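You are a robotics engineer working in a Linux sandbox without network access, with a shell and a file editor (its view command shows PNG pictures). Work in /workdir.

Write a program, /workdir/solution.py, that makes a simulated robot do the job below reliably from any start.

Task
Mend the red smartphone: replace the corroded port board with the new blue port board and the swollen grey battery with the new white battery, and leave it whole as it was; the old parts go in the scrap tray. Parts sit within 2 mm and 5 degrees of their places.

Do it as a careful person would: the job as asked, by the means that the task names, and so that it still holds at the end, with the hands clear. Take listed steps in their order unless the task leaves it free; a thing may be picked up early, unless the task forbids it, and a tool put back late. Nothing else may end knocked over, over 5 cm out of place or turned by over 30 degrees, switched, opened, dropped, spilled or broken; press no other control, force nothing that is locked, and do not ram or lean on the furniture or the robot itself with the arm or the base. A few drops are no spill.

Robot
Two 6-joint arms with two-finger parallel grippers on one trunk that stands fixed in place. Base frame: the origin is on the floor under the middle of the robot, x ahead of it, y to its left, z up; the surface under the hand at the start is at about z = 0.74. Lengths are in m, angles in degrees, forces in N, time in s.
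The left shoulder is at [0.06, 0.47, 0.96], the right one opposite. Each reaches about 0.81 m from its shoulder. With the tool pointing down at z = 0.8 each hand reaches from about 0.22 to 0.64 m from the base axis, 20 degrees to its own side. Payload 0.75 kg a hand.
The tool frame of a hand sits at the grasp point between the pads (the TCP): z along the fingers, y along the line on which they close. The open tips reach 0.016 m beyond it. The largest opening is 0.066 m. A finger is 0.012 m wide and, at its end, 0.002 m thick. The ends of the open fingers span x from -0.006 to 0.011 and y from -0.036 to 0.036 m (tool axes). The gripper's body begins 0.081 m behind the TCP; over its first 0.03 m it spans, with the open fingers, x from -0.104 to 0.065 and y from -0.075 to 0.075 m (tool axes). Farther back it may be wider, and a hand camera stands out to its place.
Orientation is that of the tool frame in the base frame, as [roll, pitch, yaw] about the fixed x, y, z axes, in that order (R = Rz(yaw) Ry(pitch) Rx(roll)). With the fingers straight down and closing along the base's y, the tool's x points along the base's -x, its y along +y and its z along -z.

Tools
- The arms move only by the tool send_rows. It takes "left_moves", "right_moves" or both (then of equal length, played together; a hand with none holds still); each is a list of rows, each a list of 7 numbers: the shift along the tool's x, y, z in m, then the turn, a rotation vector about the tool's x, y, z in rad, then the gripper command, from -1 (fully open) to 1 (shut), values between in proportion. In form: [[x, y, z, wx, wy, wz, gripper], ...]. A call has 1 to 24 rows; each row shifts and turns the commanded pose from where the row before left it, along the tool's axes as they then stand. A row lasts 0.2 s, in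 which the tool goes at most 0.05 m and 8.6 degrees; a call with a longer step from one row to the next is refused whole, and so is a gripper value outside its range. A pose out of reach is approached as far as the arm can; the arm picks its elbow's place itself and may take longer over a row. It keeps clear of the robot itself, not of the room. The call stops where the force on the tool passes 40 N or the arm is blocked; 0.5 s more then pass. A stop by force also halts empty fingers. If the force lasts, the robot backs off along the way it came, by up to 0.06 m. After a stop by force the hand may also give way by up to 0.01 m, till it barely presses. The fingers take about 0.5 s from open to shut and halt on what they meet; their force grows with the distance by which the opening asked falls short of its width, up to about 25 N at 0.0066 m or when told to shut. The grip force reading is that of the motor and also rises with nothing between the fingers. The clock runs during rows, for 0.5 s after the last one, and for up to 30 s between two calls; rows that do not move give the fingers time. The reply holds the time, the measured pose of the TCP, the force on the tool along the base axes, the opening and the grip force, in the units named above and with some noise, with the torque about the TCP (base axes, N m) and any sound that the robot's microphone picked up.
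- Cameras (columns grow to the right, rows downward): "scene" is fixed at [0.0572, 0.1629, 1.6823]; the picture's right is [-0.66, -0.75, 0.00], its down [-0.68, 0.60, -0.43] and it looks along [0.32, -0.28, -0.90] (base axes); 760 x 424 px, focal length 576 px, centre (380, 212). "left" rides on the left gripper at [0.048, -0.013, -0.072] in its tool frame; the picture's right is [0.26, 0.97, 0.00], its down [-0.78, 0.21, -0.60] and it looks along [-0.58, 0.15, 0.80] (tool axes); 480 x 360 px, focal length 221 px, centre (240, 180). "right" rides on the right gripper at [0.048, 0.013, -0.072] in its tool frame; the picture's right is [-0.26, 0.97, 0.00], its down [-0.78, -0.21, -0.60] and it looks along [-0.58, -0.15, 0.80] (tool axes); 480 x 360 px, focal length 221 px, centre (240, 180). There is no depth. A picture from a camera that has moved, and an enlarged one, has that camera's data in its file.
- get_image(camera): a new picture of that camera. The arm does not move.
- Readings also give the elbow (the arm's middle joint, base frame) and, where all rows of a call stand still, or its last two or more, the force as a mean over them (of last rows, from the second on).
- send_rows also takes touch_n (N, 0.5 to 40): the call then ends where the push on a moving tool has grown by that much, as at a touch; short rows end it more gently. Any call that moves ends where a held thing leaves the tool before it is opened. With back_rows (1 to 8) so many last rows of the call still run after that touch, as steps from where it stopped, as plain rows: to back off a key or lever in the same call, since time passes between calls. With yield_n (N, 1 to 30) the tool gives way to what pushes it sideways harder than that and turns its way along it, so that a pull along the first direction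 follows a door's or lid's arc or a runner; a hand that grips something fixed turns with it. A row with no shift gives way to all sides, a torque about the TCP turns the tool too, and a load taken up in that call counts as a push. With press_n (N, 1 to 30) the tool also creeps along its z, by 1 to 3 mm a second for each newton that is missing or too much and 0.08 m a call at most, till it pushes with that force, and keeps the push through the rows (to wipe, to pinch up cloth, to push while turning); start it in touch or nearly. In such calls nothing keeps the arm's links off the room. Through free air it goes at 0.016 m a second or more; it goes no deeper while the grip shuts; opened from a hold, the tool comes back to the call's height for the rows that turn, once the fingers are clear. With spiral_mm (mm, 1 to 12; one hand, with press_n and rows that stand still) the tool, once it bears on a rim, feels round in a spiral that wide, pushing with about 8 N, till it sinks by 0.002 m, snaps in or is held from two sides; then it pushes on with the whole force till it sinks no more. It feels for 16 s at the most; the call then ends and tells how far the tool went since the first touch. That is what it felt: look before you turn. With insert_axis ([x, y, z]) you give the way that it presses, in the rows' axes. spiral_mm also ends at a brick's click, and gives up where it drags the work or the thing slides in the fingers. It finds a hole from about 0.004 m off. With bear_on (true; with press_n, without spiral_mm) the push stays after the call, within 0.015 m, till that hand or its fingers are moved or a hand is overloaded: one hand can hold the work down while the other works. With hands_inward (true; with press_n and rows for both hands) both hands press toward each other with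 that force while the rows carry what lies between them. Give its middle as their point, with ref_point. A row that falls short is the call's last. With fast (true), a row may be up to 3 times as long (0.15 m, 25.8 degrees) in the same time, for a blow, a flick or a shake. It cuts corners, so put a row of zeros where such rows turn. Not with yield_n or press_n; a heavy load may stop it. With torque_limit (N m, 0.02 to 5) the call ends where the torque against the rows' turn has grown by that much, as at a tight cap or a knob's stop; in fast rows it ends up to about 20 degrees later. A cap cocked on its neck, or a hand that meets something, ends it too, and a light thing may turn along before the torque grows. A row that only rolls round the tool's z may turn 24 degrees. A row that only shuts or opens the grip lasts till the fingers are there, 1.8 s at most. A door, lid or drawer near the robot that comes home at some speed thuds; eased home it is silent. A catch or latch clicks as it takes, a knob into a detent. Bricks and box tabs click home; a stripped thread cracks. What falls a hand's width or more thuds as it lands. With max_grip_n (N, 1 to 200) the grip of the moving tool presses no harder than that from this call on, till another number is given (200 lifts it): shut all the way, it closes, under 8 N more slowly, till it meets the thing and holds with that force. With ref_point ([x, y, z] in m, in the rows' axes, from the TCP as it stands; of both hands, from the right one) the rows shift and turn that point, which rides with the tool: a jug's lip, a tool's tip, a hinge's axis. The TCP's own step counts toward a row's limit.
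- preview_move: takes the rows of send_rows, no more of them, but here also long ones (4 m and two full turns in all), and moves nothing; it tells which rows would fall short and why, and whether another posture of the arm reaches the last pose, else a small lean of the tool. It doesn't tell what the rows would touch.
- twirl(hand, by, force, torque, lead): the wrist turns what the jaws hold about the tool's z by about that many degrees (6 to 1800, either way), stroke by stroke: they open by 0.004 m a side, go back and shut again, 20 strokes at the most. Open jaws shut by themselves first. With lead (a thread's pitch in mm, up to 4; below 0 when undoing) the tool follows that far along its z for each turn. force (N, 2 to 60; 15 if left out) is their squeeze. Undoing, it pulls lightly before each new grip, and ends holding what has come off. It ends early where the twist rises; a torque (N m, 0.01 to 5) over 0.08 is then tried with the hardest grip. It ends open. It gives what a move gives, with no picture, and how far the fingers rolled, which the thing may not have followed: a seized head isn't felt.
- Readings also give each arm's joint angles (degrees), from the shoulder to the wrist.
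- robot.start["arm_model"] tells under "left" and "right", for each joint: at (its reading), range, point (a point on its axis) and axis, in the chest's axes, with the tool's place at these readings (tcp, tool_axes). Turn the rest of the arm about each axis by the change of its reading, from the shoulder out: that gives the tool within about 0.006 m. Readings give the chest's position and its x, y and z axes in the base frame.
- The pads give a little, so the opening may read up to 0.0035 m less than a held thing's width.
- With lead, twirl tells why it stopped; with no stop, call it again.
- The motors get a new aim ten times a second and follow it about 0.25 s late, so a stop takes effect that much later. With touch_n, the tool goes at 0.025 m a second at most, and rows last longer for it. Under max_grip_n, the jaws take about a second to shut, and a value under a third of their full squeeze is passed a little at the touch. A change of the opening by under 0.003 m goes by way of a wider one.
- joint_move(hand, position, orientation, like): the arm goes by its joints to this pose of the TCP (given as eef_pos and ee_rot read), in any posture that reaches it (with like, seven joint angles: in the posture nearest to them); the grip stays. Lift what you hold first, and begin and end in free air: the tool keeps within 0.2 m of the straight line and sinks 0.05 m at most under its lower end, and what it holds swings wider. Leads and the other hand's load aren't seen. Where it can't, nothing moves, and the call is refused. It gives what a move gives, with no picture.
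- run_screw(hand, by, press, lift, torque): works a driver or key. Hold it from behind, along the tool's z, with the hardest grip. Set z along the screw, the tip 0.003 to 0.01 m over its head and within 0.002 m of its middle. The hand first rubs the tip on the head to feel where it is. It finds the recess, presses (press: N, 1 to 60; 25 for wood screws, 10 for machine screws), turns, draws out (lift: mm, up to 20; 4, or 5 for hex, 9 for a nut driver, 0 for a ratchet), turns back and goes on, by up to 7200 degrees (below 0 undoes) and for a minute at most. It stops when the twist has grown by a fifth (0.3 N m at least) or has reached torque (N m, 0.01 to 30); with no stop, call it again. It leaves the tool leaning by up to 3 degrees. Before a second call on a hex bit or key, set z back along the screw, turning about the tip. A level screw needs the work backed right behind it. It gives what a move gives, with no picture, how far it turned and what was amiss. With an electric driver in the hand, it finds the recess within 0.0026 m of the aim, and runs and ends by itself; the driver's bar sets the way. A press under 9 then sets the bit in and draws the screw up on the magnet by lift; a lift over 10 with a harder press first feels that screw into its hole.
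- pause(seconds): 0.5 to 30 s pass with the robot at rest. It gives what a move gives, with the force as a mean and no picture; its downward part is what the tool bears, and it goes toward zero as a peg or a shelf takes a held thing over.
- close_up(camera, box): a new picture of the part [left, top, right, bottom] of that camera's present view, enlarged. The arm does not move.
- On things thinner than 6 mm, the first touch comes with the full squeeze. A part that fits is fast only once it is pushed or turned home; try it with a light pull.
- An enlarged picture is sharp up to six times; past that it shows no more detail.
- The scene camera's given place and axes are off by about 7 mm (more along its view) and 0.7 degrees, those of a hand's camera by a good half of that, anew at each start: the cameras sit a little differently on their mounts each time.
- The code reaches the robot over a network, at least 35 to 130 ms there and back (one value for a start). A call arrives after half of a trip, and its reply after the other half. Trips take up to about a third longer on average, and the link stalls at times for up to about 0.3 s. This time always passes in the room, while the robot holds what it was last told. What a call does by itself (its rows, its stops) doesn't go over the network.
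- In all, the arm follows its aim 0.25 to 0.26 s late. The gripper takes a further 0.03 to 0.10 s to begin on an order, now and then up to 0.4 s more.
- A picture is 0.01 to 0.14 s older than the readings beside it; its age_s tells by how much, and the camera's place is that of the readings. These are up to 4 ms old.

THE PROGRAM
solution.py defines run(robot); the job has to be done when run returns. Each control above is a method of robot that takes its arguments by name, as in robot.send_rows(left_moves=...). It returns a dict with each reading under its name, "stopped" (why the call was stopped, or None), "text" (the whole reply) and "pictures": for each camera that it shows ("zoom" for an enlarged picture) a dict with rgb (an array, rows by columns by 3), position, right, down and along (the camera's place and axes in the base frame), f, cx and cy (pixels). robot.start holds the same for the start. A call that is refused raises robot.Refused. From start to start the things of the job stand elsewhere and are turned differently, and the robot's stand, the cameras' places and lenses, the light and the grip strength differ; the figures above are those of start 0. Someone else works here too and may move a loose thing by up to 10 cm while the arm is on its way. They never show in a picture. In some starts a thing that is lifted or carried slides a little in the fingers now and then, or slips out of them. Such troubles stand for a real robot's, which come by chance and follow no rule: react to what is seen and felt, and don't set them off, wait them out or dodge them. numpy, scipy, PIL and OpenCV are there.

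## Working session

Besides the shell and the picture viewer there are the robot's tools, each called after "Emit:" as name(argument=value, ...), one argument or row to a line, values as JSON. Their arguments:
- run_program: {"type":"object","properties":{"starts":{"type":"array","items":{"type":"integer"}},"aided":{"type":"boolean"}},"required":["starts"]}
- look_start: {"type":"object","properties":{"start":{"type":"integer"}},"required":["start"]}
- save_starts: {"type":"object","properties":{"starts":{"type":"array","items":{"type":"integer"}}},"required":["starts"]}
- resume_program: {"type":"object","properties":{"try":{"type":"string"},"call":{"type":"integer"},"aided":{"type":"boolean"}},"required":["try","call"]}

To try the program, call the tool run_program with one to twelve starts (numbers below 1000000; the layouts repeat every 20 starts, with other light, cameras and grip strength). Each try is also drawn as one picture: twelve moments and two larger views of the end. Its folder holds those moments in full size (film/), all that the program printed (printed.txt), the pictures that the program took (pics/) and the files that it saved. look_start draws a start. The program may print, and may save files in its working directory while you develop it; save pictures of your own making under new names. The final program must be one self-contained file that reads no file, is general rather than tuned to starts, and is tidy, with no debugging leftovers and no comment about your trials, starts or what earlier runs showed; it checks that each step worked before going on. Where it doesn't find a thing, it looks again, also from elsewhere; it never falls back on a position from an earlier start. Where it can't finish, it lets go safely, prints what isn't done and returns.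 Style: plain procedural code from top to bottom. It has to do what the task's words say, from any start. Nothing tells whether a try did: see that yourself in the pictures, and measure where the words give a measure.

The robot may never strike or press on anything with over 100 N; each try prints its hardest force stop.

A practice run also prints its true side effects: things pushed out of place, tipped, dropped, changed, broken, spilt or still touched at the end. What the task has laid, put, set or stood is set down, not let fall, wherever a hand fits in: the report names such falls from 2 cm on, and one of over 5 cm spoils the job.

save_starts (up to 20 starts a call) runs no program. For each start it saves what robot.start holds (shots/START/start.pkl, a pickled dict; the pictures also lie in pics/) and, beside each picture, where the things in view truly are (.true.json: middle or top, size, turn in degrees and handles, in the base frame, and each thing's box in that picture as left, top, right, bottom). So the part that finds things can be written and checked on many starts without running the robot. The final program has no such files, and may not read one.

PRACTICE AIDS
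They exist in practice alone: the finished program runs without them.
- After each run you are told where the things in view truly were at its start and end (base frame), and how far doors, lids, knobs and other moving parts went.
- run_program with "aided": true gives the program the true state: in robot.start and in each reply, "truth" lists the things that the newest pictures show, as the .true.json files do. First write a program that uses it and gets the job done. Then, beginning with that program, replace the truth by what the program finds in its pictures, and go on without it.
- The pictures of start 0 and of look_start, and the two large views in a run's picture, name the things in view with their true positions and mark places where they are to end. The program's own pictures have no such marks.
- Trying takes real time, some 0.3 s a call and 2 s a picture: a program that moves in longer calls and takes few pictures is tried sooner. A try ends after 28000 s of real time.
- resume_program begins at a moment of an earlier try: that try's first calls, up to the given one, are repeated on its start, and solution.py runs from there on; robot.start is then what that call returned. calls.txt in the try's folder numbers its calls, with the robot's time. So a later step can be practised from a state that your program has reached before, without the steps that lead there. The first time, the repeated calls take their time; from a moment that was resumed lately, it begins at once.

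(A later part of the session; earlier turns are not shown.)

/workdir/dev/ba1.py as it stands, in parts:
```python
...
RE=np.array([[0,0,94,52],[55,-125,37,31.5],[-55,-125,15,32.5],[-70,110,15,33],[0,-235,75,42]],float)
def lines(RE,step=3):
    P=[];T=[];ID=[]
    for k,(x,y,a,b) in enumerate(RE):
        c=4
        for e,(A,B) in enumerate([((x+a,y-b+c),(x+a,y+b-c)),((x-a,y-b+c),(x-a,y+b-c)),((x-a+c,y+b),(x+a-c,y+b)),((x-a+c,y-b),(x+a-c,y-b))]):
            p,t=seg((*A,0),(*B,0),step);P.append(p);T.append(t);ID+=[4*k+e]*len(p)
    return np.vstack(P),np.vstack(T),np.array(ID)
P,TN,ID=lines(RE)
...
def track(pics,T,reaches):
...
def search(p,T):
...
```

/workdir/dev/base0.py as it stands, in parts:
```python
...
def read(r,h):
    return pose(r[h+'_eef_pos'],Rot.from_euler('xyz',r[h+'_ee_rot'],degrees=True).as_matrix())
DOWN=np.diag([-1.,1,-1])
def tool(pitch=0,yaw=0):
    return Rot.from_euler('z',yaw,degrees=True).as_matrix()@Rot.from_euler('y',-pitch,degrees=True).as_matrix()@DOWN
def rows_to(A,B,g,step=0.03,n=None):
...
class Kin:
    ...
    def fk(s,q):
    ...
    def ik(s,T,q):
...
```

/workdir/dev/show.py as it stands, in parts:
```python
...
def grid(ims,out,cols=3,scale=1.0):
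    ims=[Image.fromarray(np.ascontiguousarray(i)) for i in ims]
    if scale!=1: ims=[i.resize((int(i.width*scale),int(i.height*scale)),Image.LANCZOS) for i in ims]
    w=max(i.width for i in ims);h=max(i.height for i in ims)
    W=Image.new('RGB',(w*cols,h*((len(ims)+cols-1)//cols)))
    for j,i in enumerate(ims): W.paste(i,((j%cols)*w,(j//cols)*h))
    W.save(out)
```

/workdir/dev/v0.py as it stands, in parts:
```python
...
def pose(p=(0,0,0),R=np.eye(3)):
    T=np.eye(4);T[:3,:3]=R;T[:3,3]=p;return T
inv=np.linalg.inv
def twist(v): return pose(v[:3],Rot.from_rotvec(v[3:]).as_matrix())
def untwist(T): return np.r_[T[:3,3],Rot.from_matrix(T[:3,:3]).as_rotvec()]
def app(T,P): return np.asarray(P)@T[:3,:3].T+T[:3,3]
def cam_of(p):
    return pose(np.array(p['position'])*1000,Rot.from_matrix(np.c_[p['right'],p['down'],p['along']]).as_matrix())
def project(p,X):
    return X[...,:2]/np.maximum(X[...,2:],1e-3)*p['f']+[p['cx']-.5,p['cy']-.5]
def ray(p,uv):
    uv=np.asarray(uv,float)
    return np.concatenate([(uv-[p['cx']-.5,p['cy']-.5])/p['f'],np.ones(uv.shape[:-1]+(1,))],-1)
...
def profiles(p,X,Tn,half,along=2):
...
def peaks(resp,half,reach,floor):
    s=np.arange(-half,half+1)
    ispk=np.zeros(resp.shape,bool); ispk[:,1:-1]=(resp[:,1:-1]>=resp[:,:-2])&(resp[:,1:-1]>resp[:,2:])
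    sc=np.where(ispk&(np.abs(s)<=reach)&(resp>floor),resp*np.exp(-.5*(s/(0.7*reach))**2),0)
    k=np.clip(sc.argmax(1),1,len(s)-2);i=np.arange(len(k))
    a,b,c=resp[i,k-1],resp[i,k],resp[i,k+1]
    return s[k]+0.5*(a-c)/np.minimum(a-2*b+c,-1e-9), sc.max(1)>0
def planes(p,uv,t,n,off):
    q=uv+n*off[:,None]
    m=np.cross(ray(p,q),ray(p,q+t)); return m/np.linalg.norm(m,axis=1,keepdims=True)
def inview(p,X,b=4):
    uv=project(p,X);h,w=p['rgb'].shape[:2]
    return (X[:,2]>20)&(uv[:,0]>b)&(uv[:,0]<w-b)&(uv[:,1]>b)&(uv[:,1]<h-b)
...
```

View /workdir/pics/a.png

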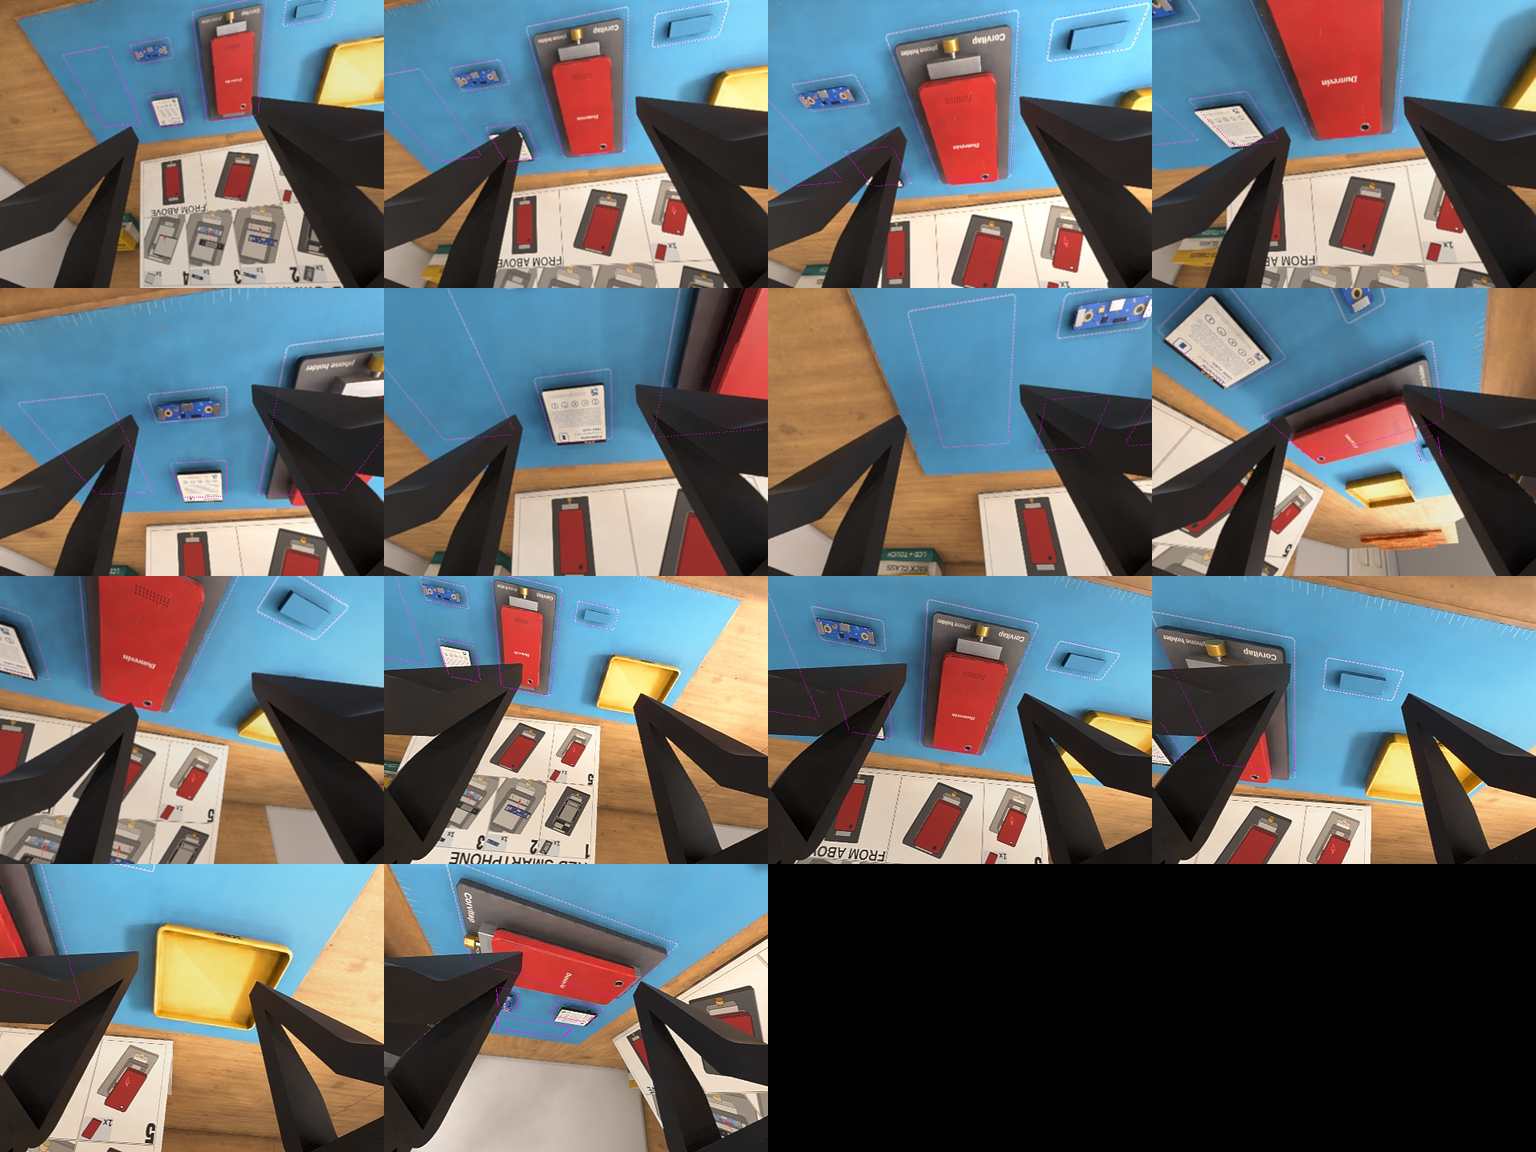

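```bash
cd /workdir; cat > dev/ba2.py <<'EOF'
import sys; sys.path.insert(0,'dev')
from ba1 import *
data=pickle.load(open('dev/ba1.pkl','rb'))
L=[v for v in pickle.load(open('runs/006_start2/log.pkl','rb')) if v['tag']=='w']
hands=[v['hand']=='left' for v in L]
def res(x,lens):
    d=x[:20];out=[]
    for k,(T,obs,ids) in enumerate(data):
        Tk=twist(x[28+6*k:34+6*k])@T
        fs,k1,dx,dy=x[20+4*hands[k]:24+4*hands[k]]*lens
        for (X,m,s),i in zip(obs,ids):
            X=X.copy();e=ID[i];X[np.arange(len(X)),(e%4)//2]+=d[e]
            Y=app(Tk,X);u=Y[:,:2]/Y[:,2:];u=u*(1+fs+k1*(u**2).sum(1,keepdims=True))+[dx,dy]
            out.append((np.c_[u,np.ones(len(u))]*m).sum(1)*Y[:,2]/s)
    out.append(1e3*np.array([d[0]+d[1],d[2]+d[3],d[10]+d[11],d[8]+d[9]]));out.append(x[20:28]*1e-2)
    return np.concatenate(out)
for lens in (0,np.array([1,1,0,0]),1):
    r=least_squares(res,np.zeros(28+6*len(data)),loss='soft_l1',x_scale='jac',args=(lens,),max_nfev=15)
    d=r.x[:20].reshape(5,4)
    print(r.cost,np.median(np.abs(r.fun)),len(r.fun),r.x[20:28]*1000)
    print(RE+np.c_[(d[:,0]+d[:,1])/2,(d[:,2]+d[:,3])/2,(d[:,0]-d[:,1])/2,(d[:,2]-d[:,3])/2])
EOF
time python3 dev/ba2.py
```

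```text
772.4476366365561 0.1963155499520693 8886 [ 0. -0. -0.  0.  0. -0.  0.  0.]
[[   0.017   -0.      94.594   51.741]
 [  54.94  -124.958   36.986   31.618]
 [ -55.    -125.      14.651   32.589]
 [ -69.866  110.255   14.751   32.825]
 [  -0.067 -234.8     74.617   41.643]]
834.1660799490961 0.21263674641659067 8886 [-1.736 -0.333 -0.     0.    -1.182 -1.627  0.     0.   ]
[[  -0.022   -0.      94.491   51.742]
 [  54.938 -124.971   36.989   31.622]
 [ -55.003 -125.      14.653   32.596]
 [ -69.815  110.257   14.751   32.835]
 [  -0.085 -234.883   74.628   41.685]]
872.9230199069239 0.22386649865676533 8886 [-0.407 -0.415 -1.176  1.645 -0.099 -1.686 -0.861  2.765]
[[   0.016   -0.      94.419   51.735]
 [  54.928 -124.967   36.972   31.627]
 [ -55.    -125.      14.654   32.598]
 [ -69.692  110.225   14.743   32.824]
 [  -0.144 -234.906   74.633   41.699]]
real	0m13.366s
user	0m20.099s
sys	0m0.171s
```

```bash
cd /workdir; cat > dev/fing.py <<'EOF'
import sys; sys.path.insert(0,'dev')
from v0 import *; from show import *
L=[v for v in pickle.load(open('runs/006_start2/log.pkl','rb')) if v['tag']=='f']
s=pickle.load(open('shots/2/start.pkl','rb'))
for h in ('left','right'):
    Ms=[]
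    for i in range(20):
        s=pickle.load(open(f'shots/{i}/start.pkl','rb'));m=s['arm_model'][h]
        Tt=pose((np.array(m['tcp'])+s['chest position'])*1000,Rot.from_matrix(np.array(s['chest axes']).T@np.array(m['tool_axes']).T).as_matrix())
        Ms.append(untwist(inv(Tt)@cam_of(s['pictures'][h])))
    with np.printoptions(precision=5): print(h,np.mean(Ms,0),np.std(Ms,0))
M=twist(np.mean(Ms,0))
ims=[]
for v in L:
    print('width',v['read']['right_width'])
    for p in v['pics'][1:]:
        im=p['rgb'].copy();b=cv2.GaussianBlur(im[...,2].astype('f4'),(0,0),1)
        k=(b<(np.percentile(b,90)+45)/2).astype('u1')
        for c in cv2.findContours(k,cv2.RETR_EXTERNAL,cv2.CHAIN_APPROX_NONE)[0]:
            if cv2.contourArea(c)<3000: continue
            a=cv2.approxPolyDP(c,1.2,True)[:,0]
            a=a[(a[:,0]>2)&(a[:,0]<477)&(a[:,1]>2)&(a[:,1]<357)]
            for q in a: cv2.circle(im,tuple(q.tolist()),3,(255,255,0),1)
            d=ray(p,a)@M[:3,:3].T
            if len(a): print('   ',np.round(d[:,:2]/d[:,2:],4).tolist())
        ims.append(im)
grid([ims[i] for i in (0,1,8,9,18,19)],'pics/a.png',3)
EOF
python3 dev/fing.py
```

```text
left [ 48.25811 -12.73156 -72.1093   -0.54413  -0.41862   1.26421] [0.43952 0.45896 0.21706 0.00082 0.00101 0.00061]
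right [ 48.32947  12.87025 -71.84935  -0.44858  -0.58251   1.75922] [0.50185 0.59827 0.20649 0.00095 0.00114 0.00062]
width 0.0661
    [[-0.5936, -0.5362], [-0.5501, -0.5356], [-0.4791, -0.537], [-0.4773, -0.5515], [-0.4817, -0.5671], [-0.4791, -0.5687]]
    [[-0.475, 0.2365], [-0.4763, 0.2349], [-0.5891, 0.2336], [-0.4745, 0.2503]]
width 0.0591
    [[-0.5939, -0.4954], [-0.4785, -0.4958], [-0.4773, -0.5123], [-0.4919, -0.5646], [-0.4802, -0.5645]]
    [[-0.4764, 0.1937], [-0.5918, 0.1931], [-0.476, 0.2148], [-0.4744, 0.2087]]
width 0.053
    [[-0.6011, -0.4638], [-0.5928, -0.4603], [-0.4807, -0.4601], [-0.4784, -0.461], [-0.4772, -0.4773], [-0.501, -0.5547], [-0.5015, -0.5608], [-0.4959, -0.5618]]
    [[-0.4759, 0.1593], [-0.5892, 0.1575], [-0.4759, 0.1789], [-0.4745, 0.1736]]
width 0.0432
    [[-0.6027, -0.4055], [-0.5924, -0.4015], [-0.4788, -0.4016], [-0.4775, -0.4029], [-0.4769, -0.4165], [-0.5239, -0.5631], [-0.5239, -0.5671]]
    [[-0.476, 0.1005], [-0.5914, 0.0991], [-0.4758, 0.1197], [-0.4746, 0.115]]
    [[-0.4777, -0.4021], [-0.4772, -0.4194]]
    [[-0.4754, 0.1014], [-0.4803, 0.0999], [-0.5945, 0.0995], [-0.4758, 0.1197], [-0.4746, 0.115]]
width 0.0329
    [[-0.5943, -0.3435], [-0.4781, -0.3437], [-0.4771, -0.3588], [-0.5493, -0.5728], [-0.5078, -0.5698]]
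    [[-0.4757, 0.0423], [-0.5879, 0.0405], [-0.4763, 0.0617], [-0.4747, 0.0555]]
    [[-0.4781, -0.3437], [-0.4774, -0.3616], [-0.591, -0.3432]]
    [[-0.4757, 0.0423], [-0.592, 0.0407], [-0.4763, 0.0617], [-0.4747, 0.0555]]
width 0.0159
    [[-0.4777, -0.245], [-0.4779, -0.2628], [-0.595, -0.562], [-0.5965, -0.5698], [-0.5544, -0.5664], [-0.5449, -0.5637], [-0.538, -0.5643]]
    [[-0.4799, -0.244], [-0.4775, -0.2458], [-0.4769, -0.2589], [-0.4783, -0.2647], [-0.5921, -0.2436]]
    [[-0.4749, -0.0424], [-0.4757, -0.0568], [-0.4772, -0.058], [-0.5943, -0.0587]]
    [[-0.4763, -0.0578], [-0.5943, -0.0587], [-0.4757, -0.0393]]
```

View /workdir/pics/a.png

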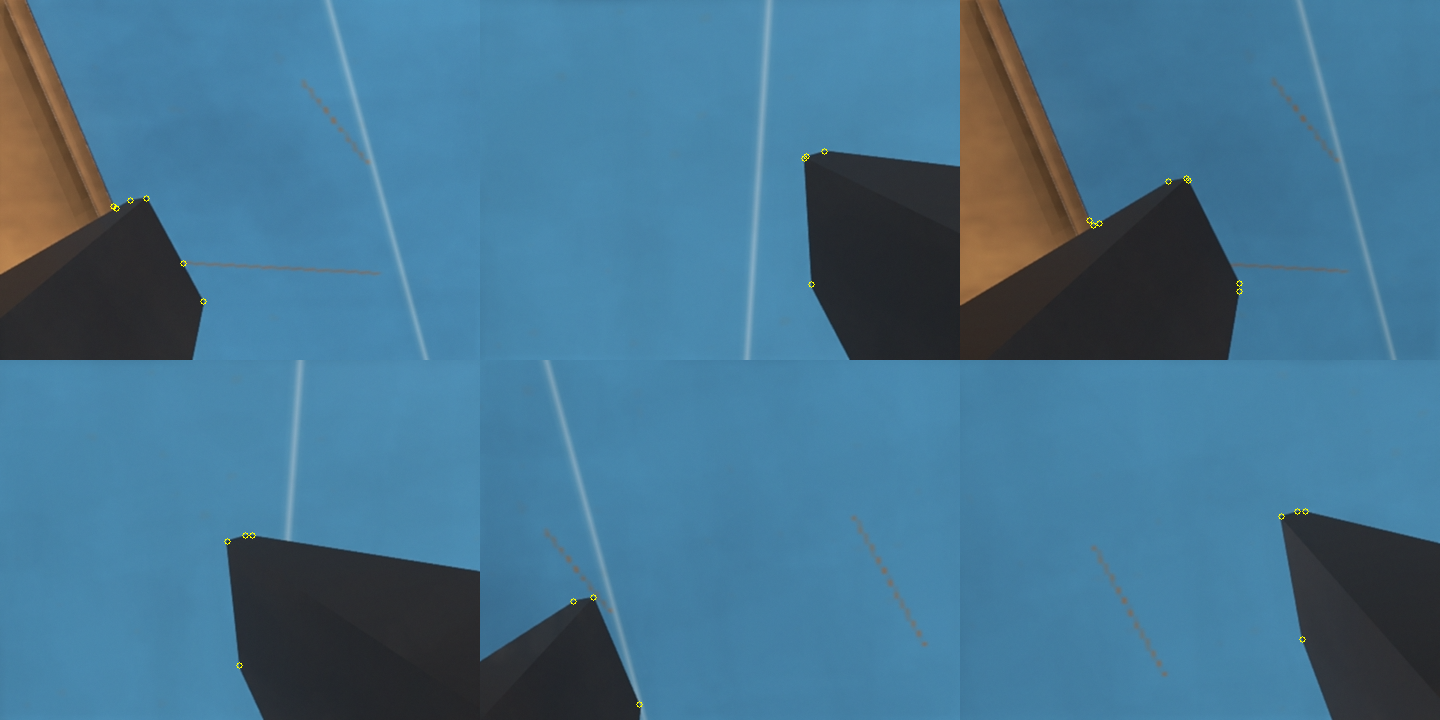

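```bash
cd /workdir; cat dev/base0.py > solution.py; cat >> solution.py <<'EOF'
def run(robot):
    r=robot.start
    log=[]
    K={h:Kin(r,h) for h in ('left','right')}
    C={h:read(r,h) for h in K}
    def go(h,B,tag,n=None,pic=True):
        r=robot.send_rows(**{h+'_moves':rows_to(C[h],B,-1,n=n)+[[0,0,0,0,0,0,-1]]}); C[h]=B
        if pic:
            p=robot.get_image(camera=h)['pictures'][h]
            log.append((tag,B.copy(),{k:v for k,v in r.items() if k not in('pictures','truth')},p))
    go('left',pose([0.3,0.3,1.0],DOWN),'',pic=False)
    h='right'
    for pitch in (0,15):
        B=pose([0.31+pitch*0.002,-0.03,0.87],tool(pitch))
        go(h,B,'go')
        q0=K[h].ik(B,K[h].q0)
        for j in range(6):
            for d in [1,2,3,2,1,0,-1,-2,-3,-2,-1,0,1,0]:
                e=np.zeros(6);e[j]=np.radians(d)*(0.7 if j<3 else 1.2)
                go(h,K[h].fk(q0+e)[0],f'p{pitch}j{j}',n=2)
    pickle.dump(({k:v for k,v in robot.start.items() if k!='pictures'},log),open('log.pkl','wb'))
EOF
cat > dev/an3.py <<'EOF'
import sys; sys.path.insert(0,'dev')
import base0 as b
import ba1
from ba1 import *
ba1.P,ba1.TN,_=lines([(0,0,94.6,51.7),(55,-125,37.0,31.6),(-55,-125,14.65,32.6),(-69.9,110.25,14.75,32.8),(0,-234.8,74.6,41.65)])
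np.set_printoptions(precision=2,suppress=True,linewidth=170)
for run in sys.argv[1:]:
    st,log=pickle.load(open(f'runs/{run}/log.pkl','rb'))
    h='right';K=b.Kin(st,h);W=pose([363,0,748])
    def rd(r): T=b.read(r,h);T[:3,3]*=1000;return T
    Ms=np.array([untwist(inv(rd(r))@cam_of(p)) for _,_,r,p in log])
    with np.printoptions(precision=5): print(np.median(Ms,0),Ms.std(0))
    M=twist(np.median(Ms,0))
    def m(T): T=T.copy();T[:3,3]/=1000;return T
    D=None;out={}
    for tag,B,r,p in log:
        Tr=inv(cam_of(p))@W
        T,n,obs,ids=search(p,Tr) if D is None or tag=='go' else track([p],D@Tr,[12,8,5,3,2,1.5])
        D=T@inv(Tr)
        qc=K.ik(B,K.q0);qm=K.ik(m(cam_of(p)@inv(M)),qc);qt=K.ik(m(W@inv(T)@inv(M)),qc)
        out.setdefault(tag,[]).append(np.degrees([qc,qm,qt]))
    for tag,v in out.items():
        if tag=='go':continue
        v=np.array(v);j=int(tag[-1])
        print(tag,'true-motor',(v[:,2,j]-v[:,1,j]),'sd all',(v[:,2]-v[:,1]).std(0))
EOF
```

```text
(no output)
```

Emit:
run_program(
  starts=[2,3],
)

```text
start 2: the program ran to its end; ended at 219 s after 341 calls; force stops 0; side effects: none; picture: runs/007_start2/film.png
truly, at the start (base frame, m): new blue port board middle [0.308, -0.125, 0.756], turned -90.0 degrees; new white battery middle [0.418, -0.125, 0.757], turned -90.0 degrees; red back cover middle [0.363, 0.0, 0.776], turned -90.0 degrees; scrap tray top [0.398, 0.215, 0.752], turned -90.0 degrees; clamped phone middle [0.363, 0.0, 0.764], turned -90.0 degrees; blue work board middle [0.363, 0.0, 0.747], turned -90.0 degrees; scrap tray middle [0.398, 0.215, 0.757], turned -90.0 degrees; repair leaflet middle [0.632, -0.021, 0.873], turned -85.0 degrees
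truly, at the end (base frame, m): new blue port board middle [0.308, -0.125, 0.756], turned -90.0 degrees; new white battery middle [0.418, -0.125, 0.757], turned -90.0 degrees; red back cover middle [0.363, 0.0, 0.776], turned -90.0 degrees; scrap tray top [0.398, 0.215, 0.752], turned -90.0 degrees; clamped phone middle [0.363, 0.0, 0.764], turned -90.0 degrees; blue work board middle [0.363, 0.0, 0.747], turned -90.0 degrees; scrap tray middle [0.398, 0.215, 0.757], turned -90.0 degrees; repair leaflet middle [0.632, -0.021, 0.873], turned -85.0 degrees

start 3: the program ran to its end; ended at 227 s after 341 calls; force stops 0; side effects: none; picture: runs/007_start3/film.png
truly, at the start (base frame, m): new blue port board middle [0.308, -0.125, 0.756], turned -90.0 degrees; new white battery middle [0.418, -0.125, 0.757], turned -90.0 degrees; red back cover middle [0.363, 0.0, 0.776], turned -90.0 degrees; scrap tray top [0.398, 0.215, 0.752], turned -90.0 degrees; scrap tray middle [0.398, 0.215, 0.757], turned -90.0 degrees; clamped phone middle [0.363, 0.0, 0.764], turned -90.0 degrees; blue work board middle [0.363, 0.0, 0.747], turned -90.0 degrees; repair leaflet middle [0.657, -0.024, 0.873], turned -93.0 degrees
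truly, at the end (base frame, m): new blue port board middle [0.308, -0.125, 0.756], turned -90.0 degrees; new white battery middle [0.418, -0.125, 0.757], turned -90.0 degrees; red back cover middle [0.363, 0.0, 0.776], turned -90.0 degrees; scrap tray top [0.398, 0.215, 0.752], turned -90.0 degrees; clamped phone middle [0.363, 0.0, 0.764], turned -90.0 degrees; blue work board middle [0.363, 0.0, 0.747], turned -90.0 degrees; scrap tray middle [0.398, 0.215, 0.757], turned -90.0 degrees; repair leaflet middle [0.657, -0.024, 0.873], turned -93.0 degrees
```

```bash
cd /workdir; python3 dev/an3.py 007_start2 007_start3
```

```text
[ 47.80918  12.41763 -71.83421  -0.44752  -0.58139   1.75882] [0.17768 0.15424 0.17459 0.00069 0.00064 0.00052]
p0j0 true-motor [1.55 1.54 1.54 1.49 1.55 1.51 1.54 1.5  1.5  1.5  1.54 1.53 1.52 1.53] sd all [0.02 0.03 0.05 0.02 0.05 0.03]
p0j1 true-motor [1.14 1.13 1.12 1.12 1.15 1.18 1.11 1.09 1.13 1.14 1.15 1.13 1.16 1.17] sd all [0.01 0.02 0.04 0.01 0.03 0.01]
p0j2 true-motor [-0.97 -0.97 -1.   -1.08 -1.02 -1.06 -1.1  -1.09 -1.16 -1.08 -1.11 -1.01 -1.05 -1.08] sd all [0.02 0.03 0.05 0.02 0.03 0.02]
p0j3 true-motor [-4.16 -4.19 -4.18 -4.17 -4.12 -4.17 -4.11 -4.11 -4.1  -4.11 -4.11 -4.11 -4.13 -4.13] sd all [0.03 0.03 0.05 0.03 0.07 0.04]
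p0j4 true-motor [0.24 0.26 0.31 0.33 0.21 0.22 0.27 0.32 0.35 0.3  0.28 0.26 0.28 0.26] sd all [0.02 0.03 0.05 0.03 0.04 0.02]
p0j5 true-motor [-3.17 -3.15 -3.14 -3.14 -3.14 -3.13 -3.14 -3.13 -3.13 -3.13 -3.14 -3.12 -3.13 -3.15] sd all [0.01 0.04 0.07 0.01 0.05 0.01]
p15j0 true-motor [1.44 1.44 1.44 1.45 1.46 1.49 1.47 1.46 1.49 1.48 1.47 1.45 1.45 1.48] sd all [0.02 0.05 0.08 0.03 0.05 0.04]
p15j1 true-motor [1.22 1.27 1.24 1.2  1.22 1.22 1.2  1.24 1.22 1.18 1.21 1.18 1.19 1.19] sd all [0.02 0.02 0.04 0.02 0.03 0.03]
p15j2 true-motor [-1.16 -1.08 -1.1  -1.09 -1.16 -1.11 -1.11 -1.09 -1.2  -1.22 -1.17 -1.25 -1.22 -1.06] sd all [0.01 0.03 0.06 0.02 0.04 0.03]
p15j3 true-motor [-4.22 -4.17 -4.15 -4.09 -4.2  -4.22 -4.23 -4.27 -4.25 -4.25 -4.21 -4.23 -4.25 -4.19] sd all [0.01 0.05 0.08 0.05 0.05 0.03]
p15j4 true-motor [0.37 0.36 0.34 0.37 0.36 0.33 0.37 0.44 0.5  0.41 0.34 0.39 0.32 0.38] sd all [0.02 0.05 0.07 0.03 0.05 0.03]
p15j5 true-motor [-3.2  -3.17 -3.17 -3.19 -3.16 -3.18 -3.18 -3.17 -3.2  -3.19 -3.2  -3.18 -3.16 -3.21] sd all [0.01 0.02 0.05 0.02 0.05 0.01]
[ 47.71177  12.48915 -71.78313  -0.44707  -0.58203   1.75934] [0.18788 0.18064 0.15968 0.00078 0.00063 0.00054]
p0j0 true-motor [-0.72 -0.68 -0.71 -0.72 -0.7  -0.72 -0.73 -0.72 -0.83 -0.81 -0.77 -0.71 -0.73 -0.71] sd all [0.04 0.05 0.08 0.05 0.07 0.05]
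p0j1 true-motor [-0.72 -0.76 -0.66 -0.71 -0.69 -0.73 -0.79 -0.79 -0.77 -0.72 -0.78 -0.78 -0.75 -0.73] sd all [0.03 0.04 0.05 0.04 0.04 0.04]
p0j2 true-motor [1.53 1.66 1.55 1.53 1.57 1.66 1.72 1.65 1.62 1.65 1.62 1.61 1.6  1.59] sd all [0.02 0.03 0.05 0.04 0.04 0.04]
p0j3 true-motor [2.87 2.94 2.94 2.91 2.87 2.9  2.88 2.83 2.86 2.84 2.84 2.87 2.91 2.86] sd all [0.02 0.03 0.07 0.03 0.05 0.07]
p0j4 true-motor [-2.89 -2.79 -2.82 -2.84 -2.83 -2.89 -2.95 -2.86 -2.8  -2.85 -2.89 -2.92 -2.91 -2.89] sd all [0.04 0.04 0.06 0.05 0.05 0.06]
p0j5 true-motor [0.47 0.38 0.34 0.38 0.46 0.49 0.5  0.51 0.49 0.51 0.5  0.5  0.46 0.44] sd all [0.04 0.03 0.04 0.06 0.03 0.05]
p15j0 true-motor [-0.82 -0.83 -0.8  -0.82 -0.82 -0.79 -0.83 -0.81 -0.81 -0.82 -0.8  -0.82 -0.81 -0.8 ] sd all [0.01 0.05 0.09 0.03 0.06 0.02]
p15j1 true-motor [-0.7  -0.65 -0.61 -0.69 -0.7  -0.69 -0.74 -0.77 -0.74 -0.77 -0.76 -0.77 -0.75 -0.74] sd all [0.02 0.05 0.06 0.04 0.05 0.02]
p15j2 true-motor [1.16 1.21 1.14 1.26 1.15 1.23 1.25 1.25 1.39 1.39 1.19 1.2  1.19 1.25] sd all [0.02 0.05 0.07 0.06 0.05 0.04]
p15j3 true-motor [2.78 2.95 2.99 2.95 2.82 2.79 2.81 2.93 2.86 2.87 2.83 2.82 2.81 2.87] sd all [0.03 0.06 0.11 0.07 0.08 0.06]
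p15j4 true-motor [-2.51 -2.51 -2.62 -2.64 -2.59 -2.56 -2.53 -2.47 -2.57 -2.67 -2.43 -2.62 -2.53 -2.53] sd all [0.03 0.04 0.08 0.06 0.06 0.04]
p15j5 true-motor [0.61 0.65 0.59 0.63 0.61 0.69 0.63 0.61 0.52 0.62 0.65 0.64 0.67 0.68] sd all [0.03 0.06 0.11 0.05 0.08 0.04]
```

```bash
cd /workdir; cat > dev/fing2.py <<'EOF'
import sys; sys.path.insert(0,'dev')
from v0 import *; from show import *
from scipy.optimize import least_squares
L=[v for v in pickle.load(open('runs/006_start2/log.pkl','rb')) if v['tag']=='f']
M=twist(np.array([47.76,12.45,-71.8,-0.4473,-0.5817,1.7591]))
def model(w,g):
    a,b,c,hw,th,dw=g;P=[];T=[];I=[]
    for s in(-1,1):
        y=s*(w+dw)/2
        for A,B,i,n in [((hw-.5,y,0),(-hw+.5,y,0),(0,s,-1),12),((hw,y+s*.4,0),(hw,y+s*(th-.3),0),(-1,0,0),3),((hw+b*.5,y+s*(th+c*.5),-.5),(hw+b*12,y+s*(th+c*12),-12),(-1,0,0),14),((-hw-a*.5,y,-.5),(-hw-a*12,y,-12),(1,0,0),14)]:
            A=np.array(A);B=np.array(B);P.append(A+np.linspace(0,1,n)[:,None]*(B-A));T.append(np.tile((B-A)/np.linalg.norm(B-A),(n,1)));I.append(np.tile(i,(n,1)))
    return np.vstack(P),np.vstack(T),np.vstack(I).astype(float)
def find_dark(p,X,Tn,In,reach):
    idx=np.where(inview(p,X))[0]
    if len(idx)==0: return idx,np.zeros((0,3))
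    X=X[idx];half=int(reach)+5
    uv,t,n,pr=profiles(p,X,Tn[idx],half)
    sg=np.sign(((project(p,X+.05*In[idx])-uv)*n).sum(1))
    l=pr.mean(2);resp=-sg[:,None]*gaussian_filter1d(l,1,axis=1,order=1)/(l.mean(1,keepdims=True)+10)
    off,good=peaks(resp,half,reach,0.05)
    return idx[good],planes(p,uv,t,n,off)[good]
g=np.array([.2,.2,.4,4.95,1.5,0]);T=inv(M)@pose([47.76-45.8,12.45-12.9,-71.8+85.7])
for reach in (30,20,10,5,3,2):
    obs=[]
    for v in L:
        w=v['read']['right_width']*1000;P,Tn,In=model(w,g)
        for p in v['pics'][1:]:
            idx,m=find_dark(p,app(T,P),Tn@T[:3,:3].T,In@T[:3,:3].T,reach);obs.append((w,idx,m))
    def res(x):
        Tk=T@twist(x[6:]); return np.concatenate([(app(Tk,model(w,x[:6])[0][i])*m).sum(1) for w,i,m in obs]+[x[9:]*30])
    r=least_squares(res,np.r_[g,np.zeros(6)],loss='soft_l1',f_scale=0.05,x_scale='jac');g=r.x[:6];T=T@twist(r.x[6:])
    print(reach,len(r.fun),np.median(np.abs(r.fun)),g,untwist(M@T)*[1,1,1,57.3,57.3,57.3])
EOF
python3 dev/fing2.py; python3 - <<'EOF'
import sys; sys.path.insert(0,'/workdir/dev')
from v0 import *
M=twist(np.array([47.76,12.45,-71.8,-0.4473,-0.5817,1.7591]))
with np.printoptions(precision=4): print(M)
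L=pickle.load(open('/workdir/runs/006_start2/log.pkl','rb'))
Ms=[inv(pose(np.array(v['read']['left_eef_pos'])*1000,Rot.from_euler('xyz',v['read']['left_ee_rot'],degrees=True).as_matrix()))@cam_of(v['pics'][0]) for v in L if v['hand']=='left']
with np.printoptions(precision=4): print(np.median(Ms,0))
EOF
```

```text
30 608 0.027451236113217092 [0.148 0.199 0.44  5.044 1.569 0.001] [ 1.94  -0.512 14.146  0.153 -0.007 -0.186]
20 611 0.025861135419486203 [0.149 0.199 0.441 5.053 1.561 0.005] [ 1.928 -0.513 14.154  0.161 -0.012 -0.182]
10 610 0.0252817194946644 [0.152 0.199 0.443 5.05  1.561 0.004] [ 1.931 -0.513 14.152  0.155 -0.017 -0.184]
5 607 0.025120118768661825 [ 0.155  0.198  0.445  5.047  1.563 -0.001] [ 1.94  -0.514 14.141  0.139 -0.023 -0.191]
3 602 0.025839673506135696 [ 0.162  0.196  0.448  5.039  1.568 -0.009] [ 1.954 -0.517 14.126  0.113 -0.032 -0.202]
2 598 0.02554828847096502 [ 0.165  0.195  0.449  5.035  1.571 -0.012] [ 1.959 -0.518 14.121  0.101 -0.038 -0.205]
[[ -0.2558  -0.7764  -0.576   47.76  ]
 [  0.9667  -0.2052  -0.1527  12.45  ]
 [  0.0004  -0.5959   0.803  -71.8   ]
 [  0.       0.       0.       1.    ]]
[[  0.2564  -0.7762  -0.5757  48.575 ]
 [  0.9666   0.206    0.1529 -13.2056]
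 [ -0.0002  -0.5957   0.8032 -72.0703]
 [  0.       0.       0.       1.    ]]
```

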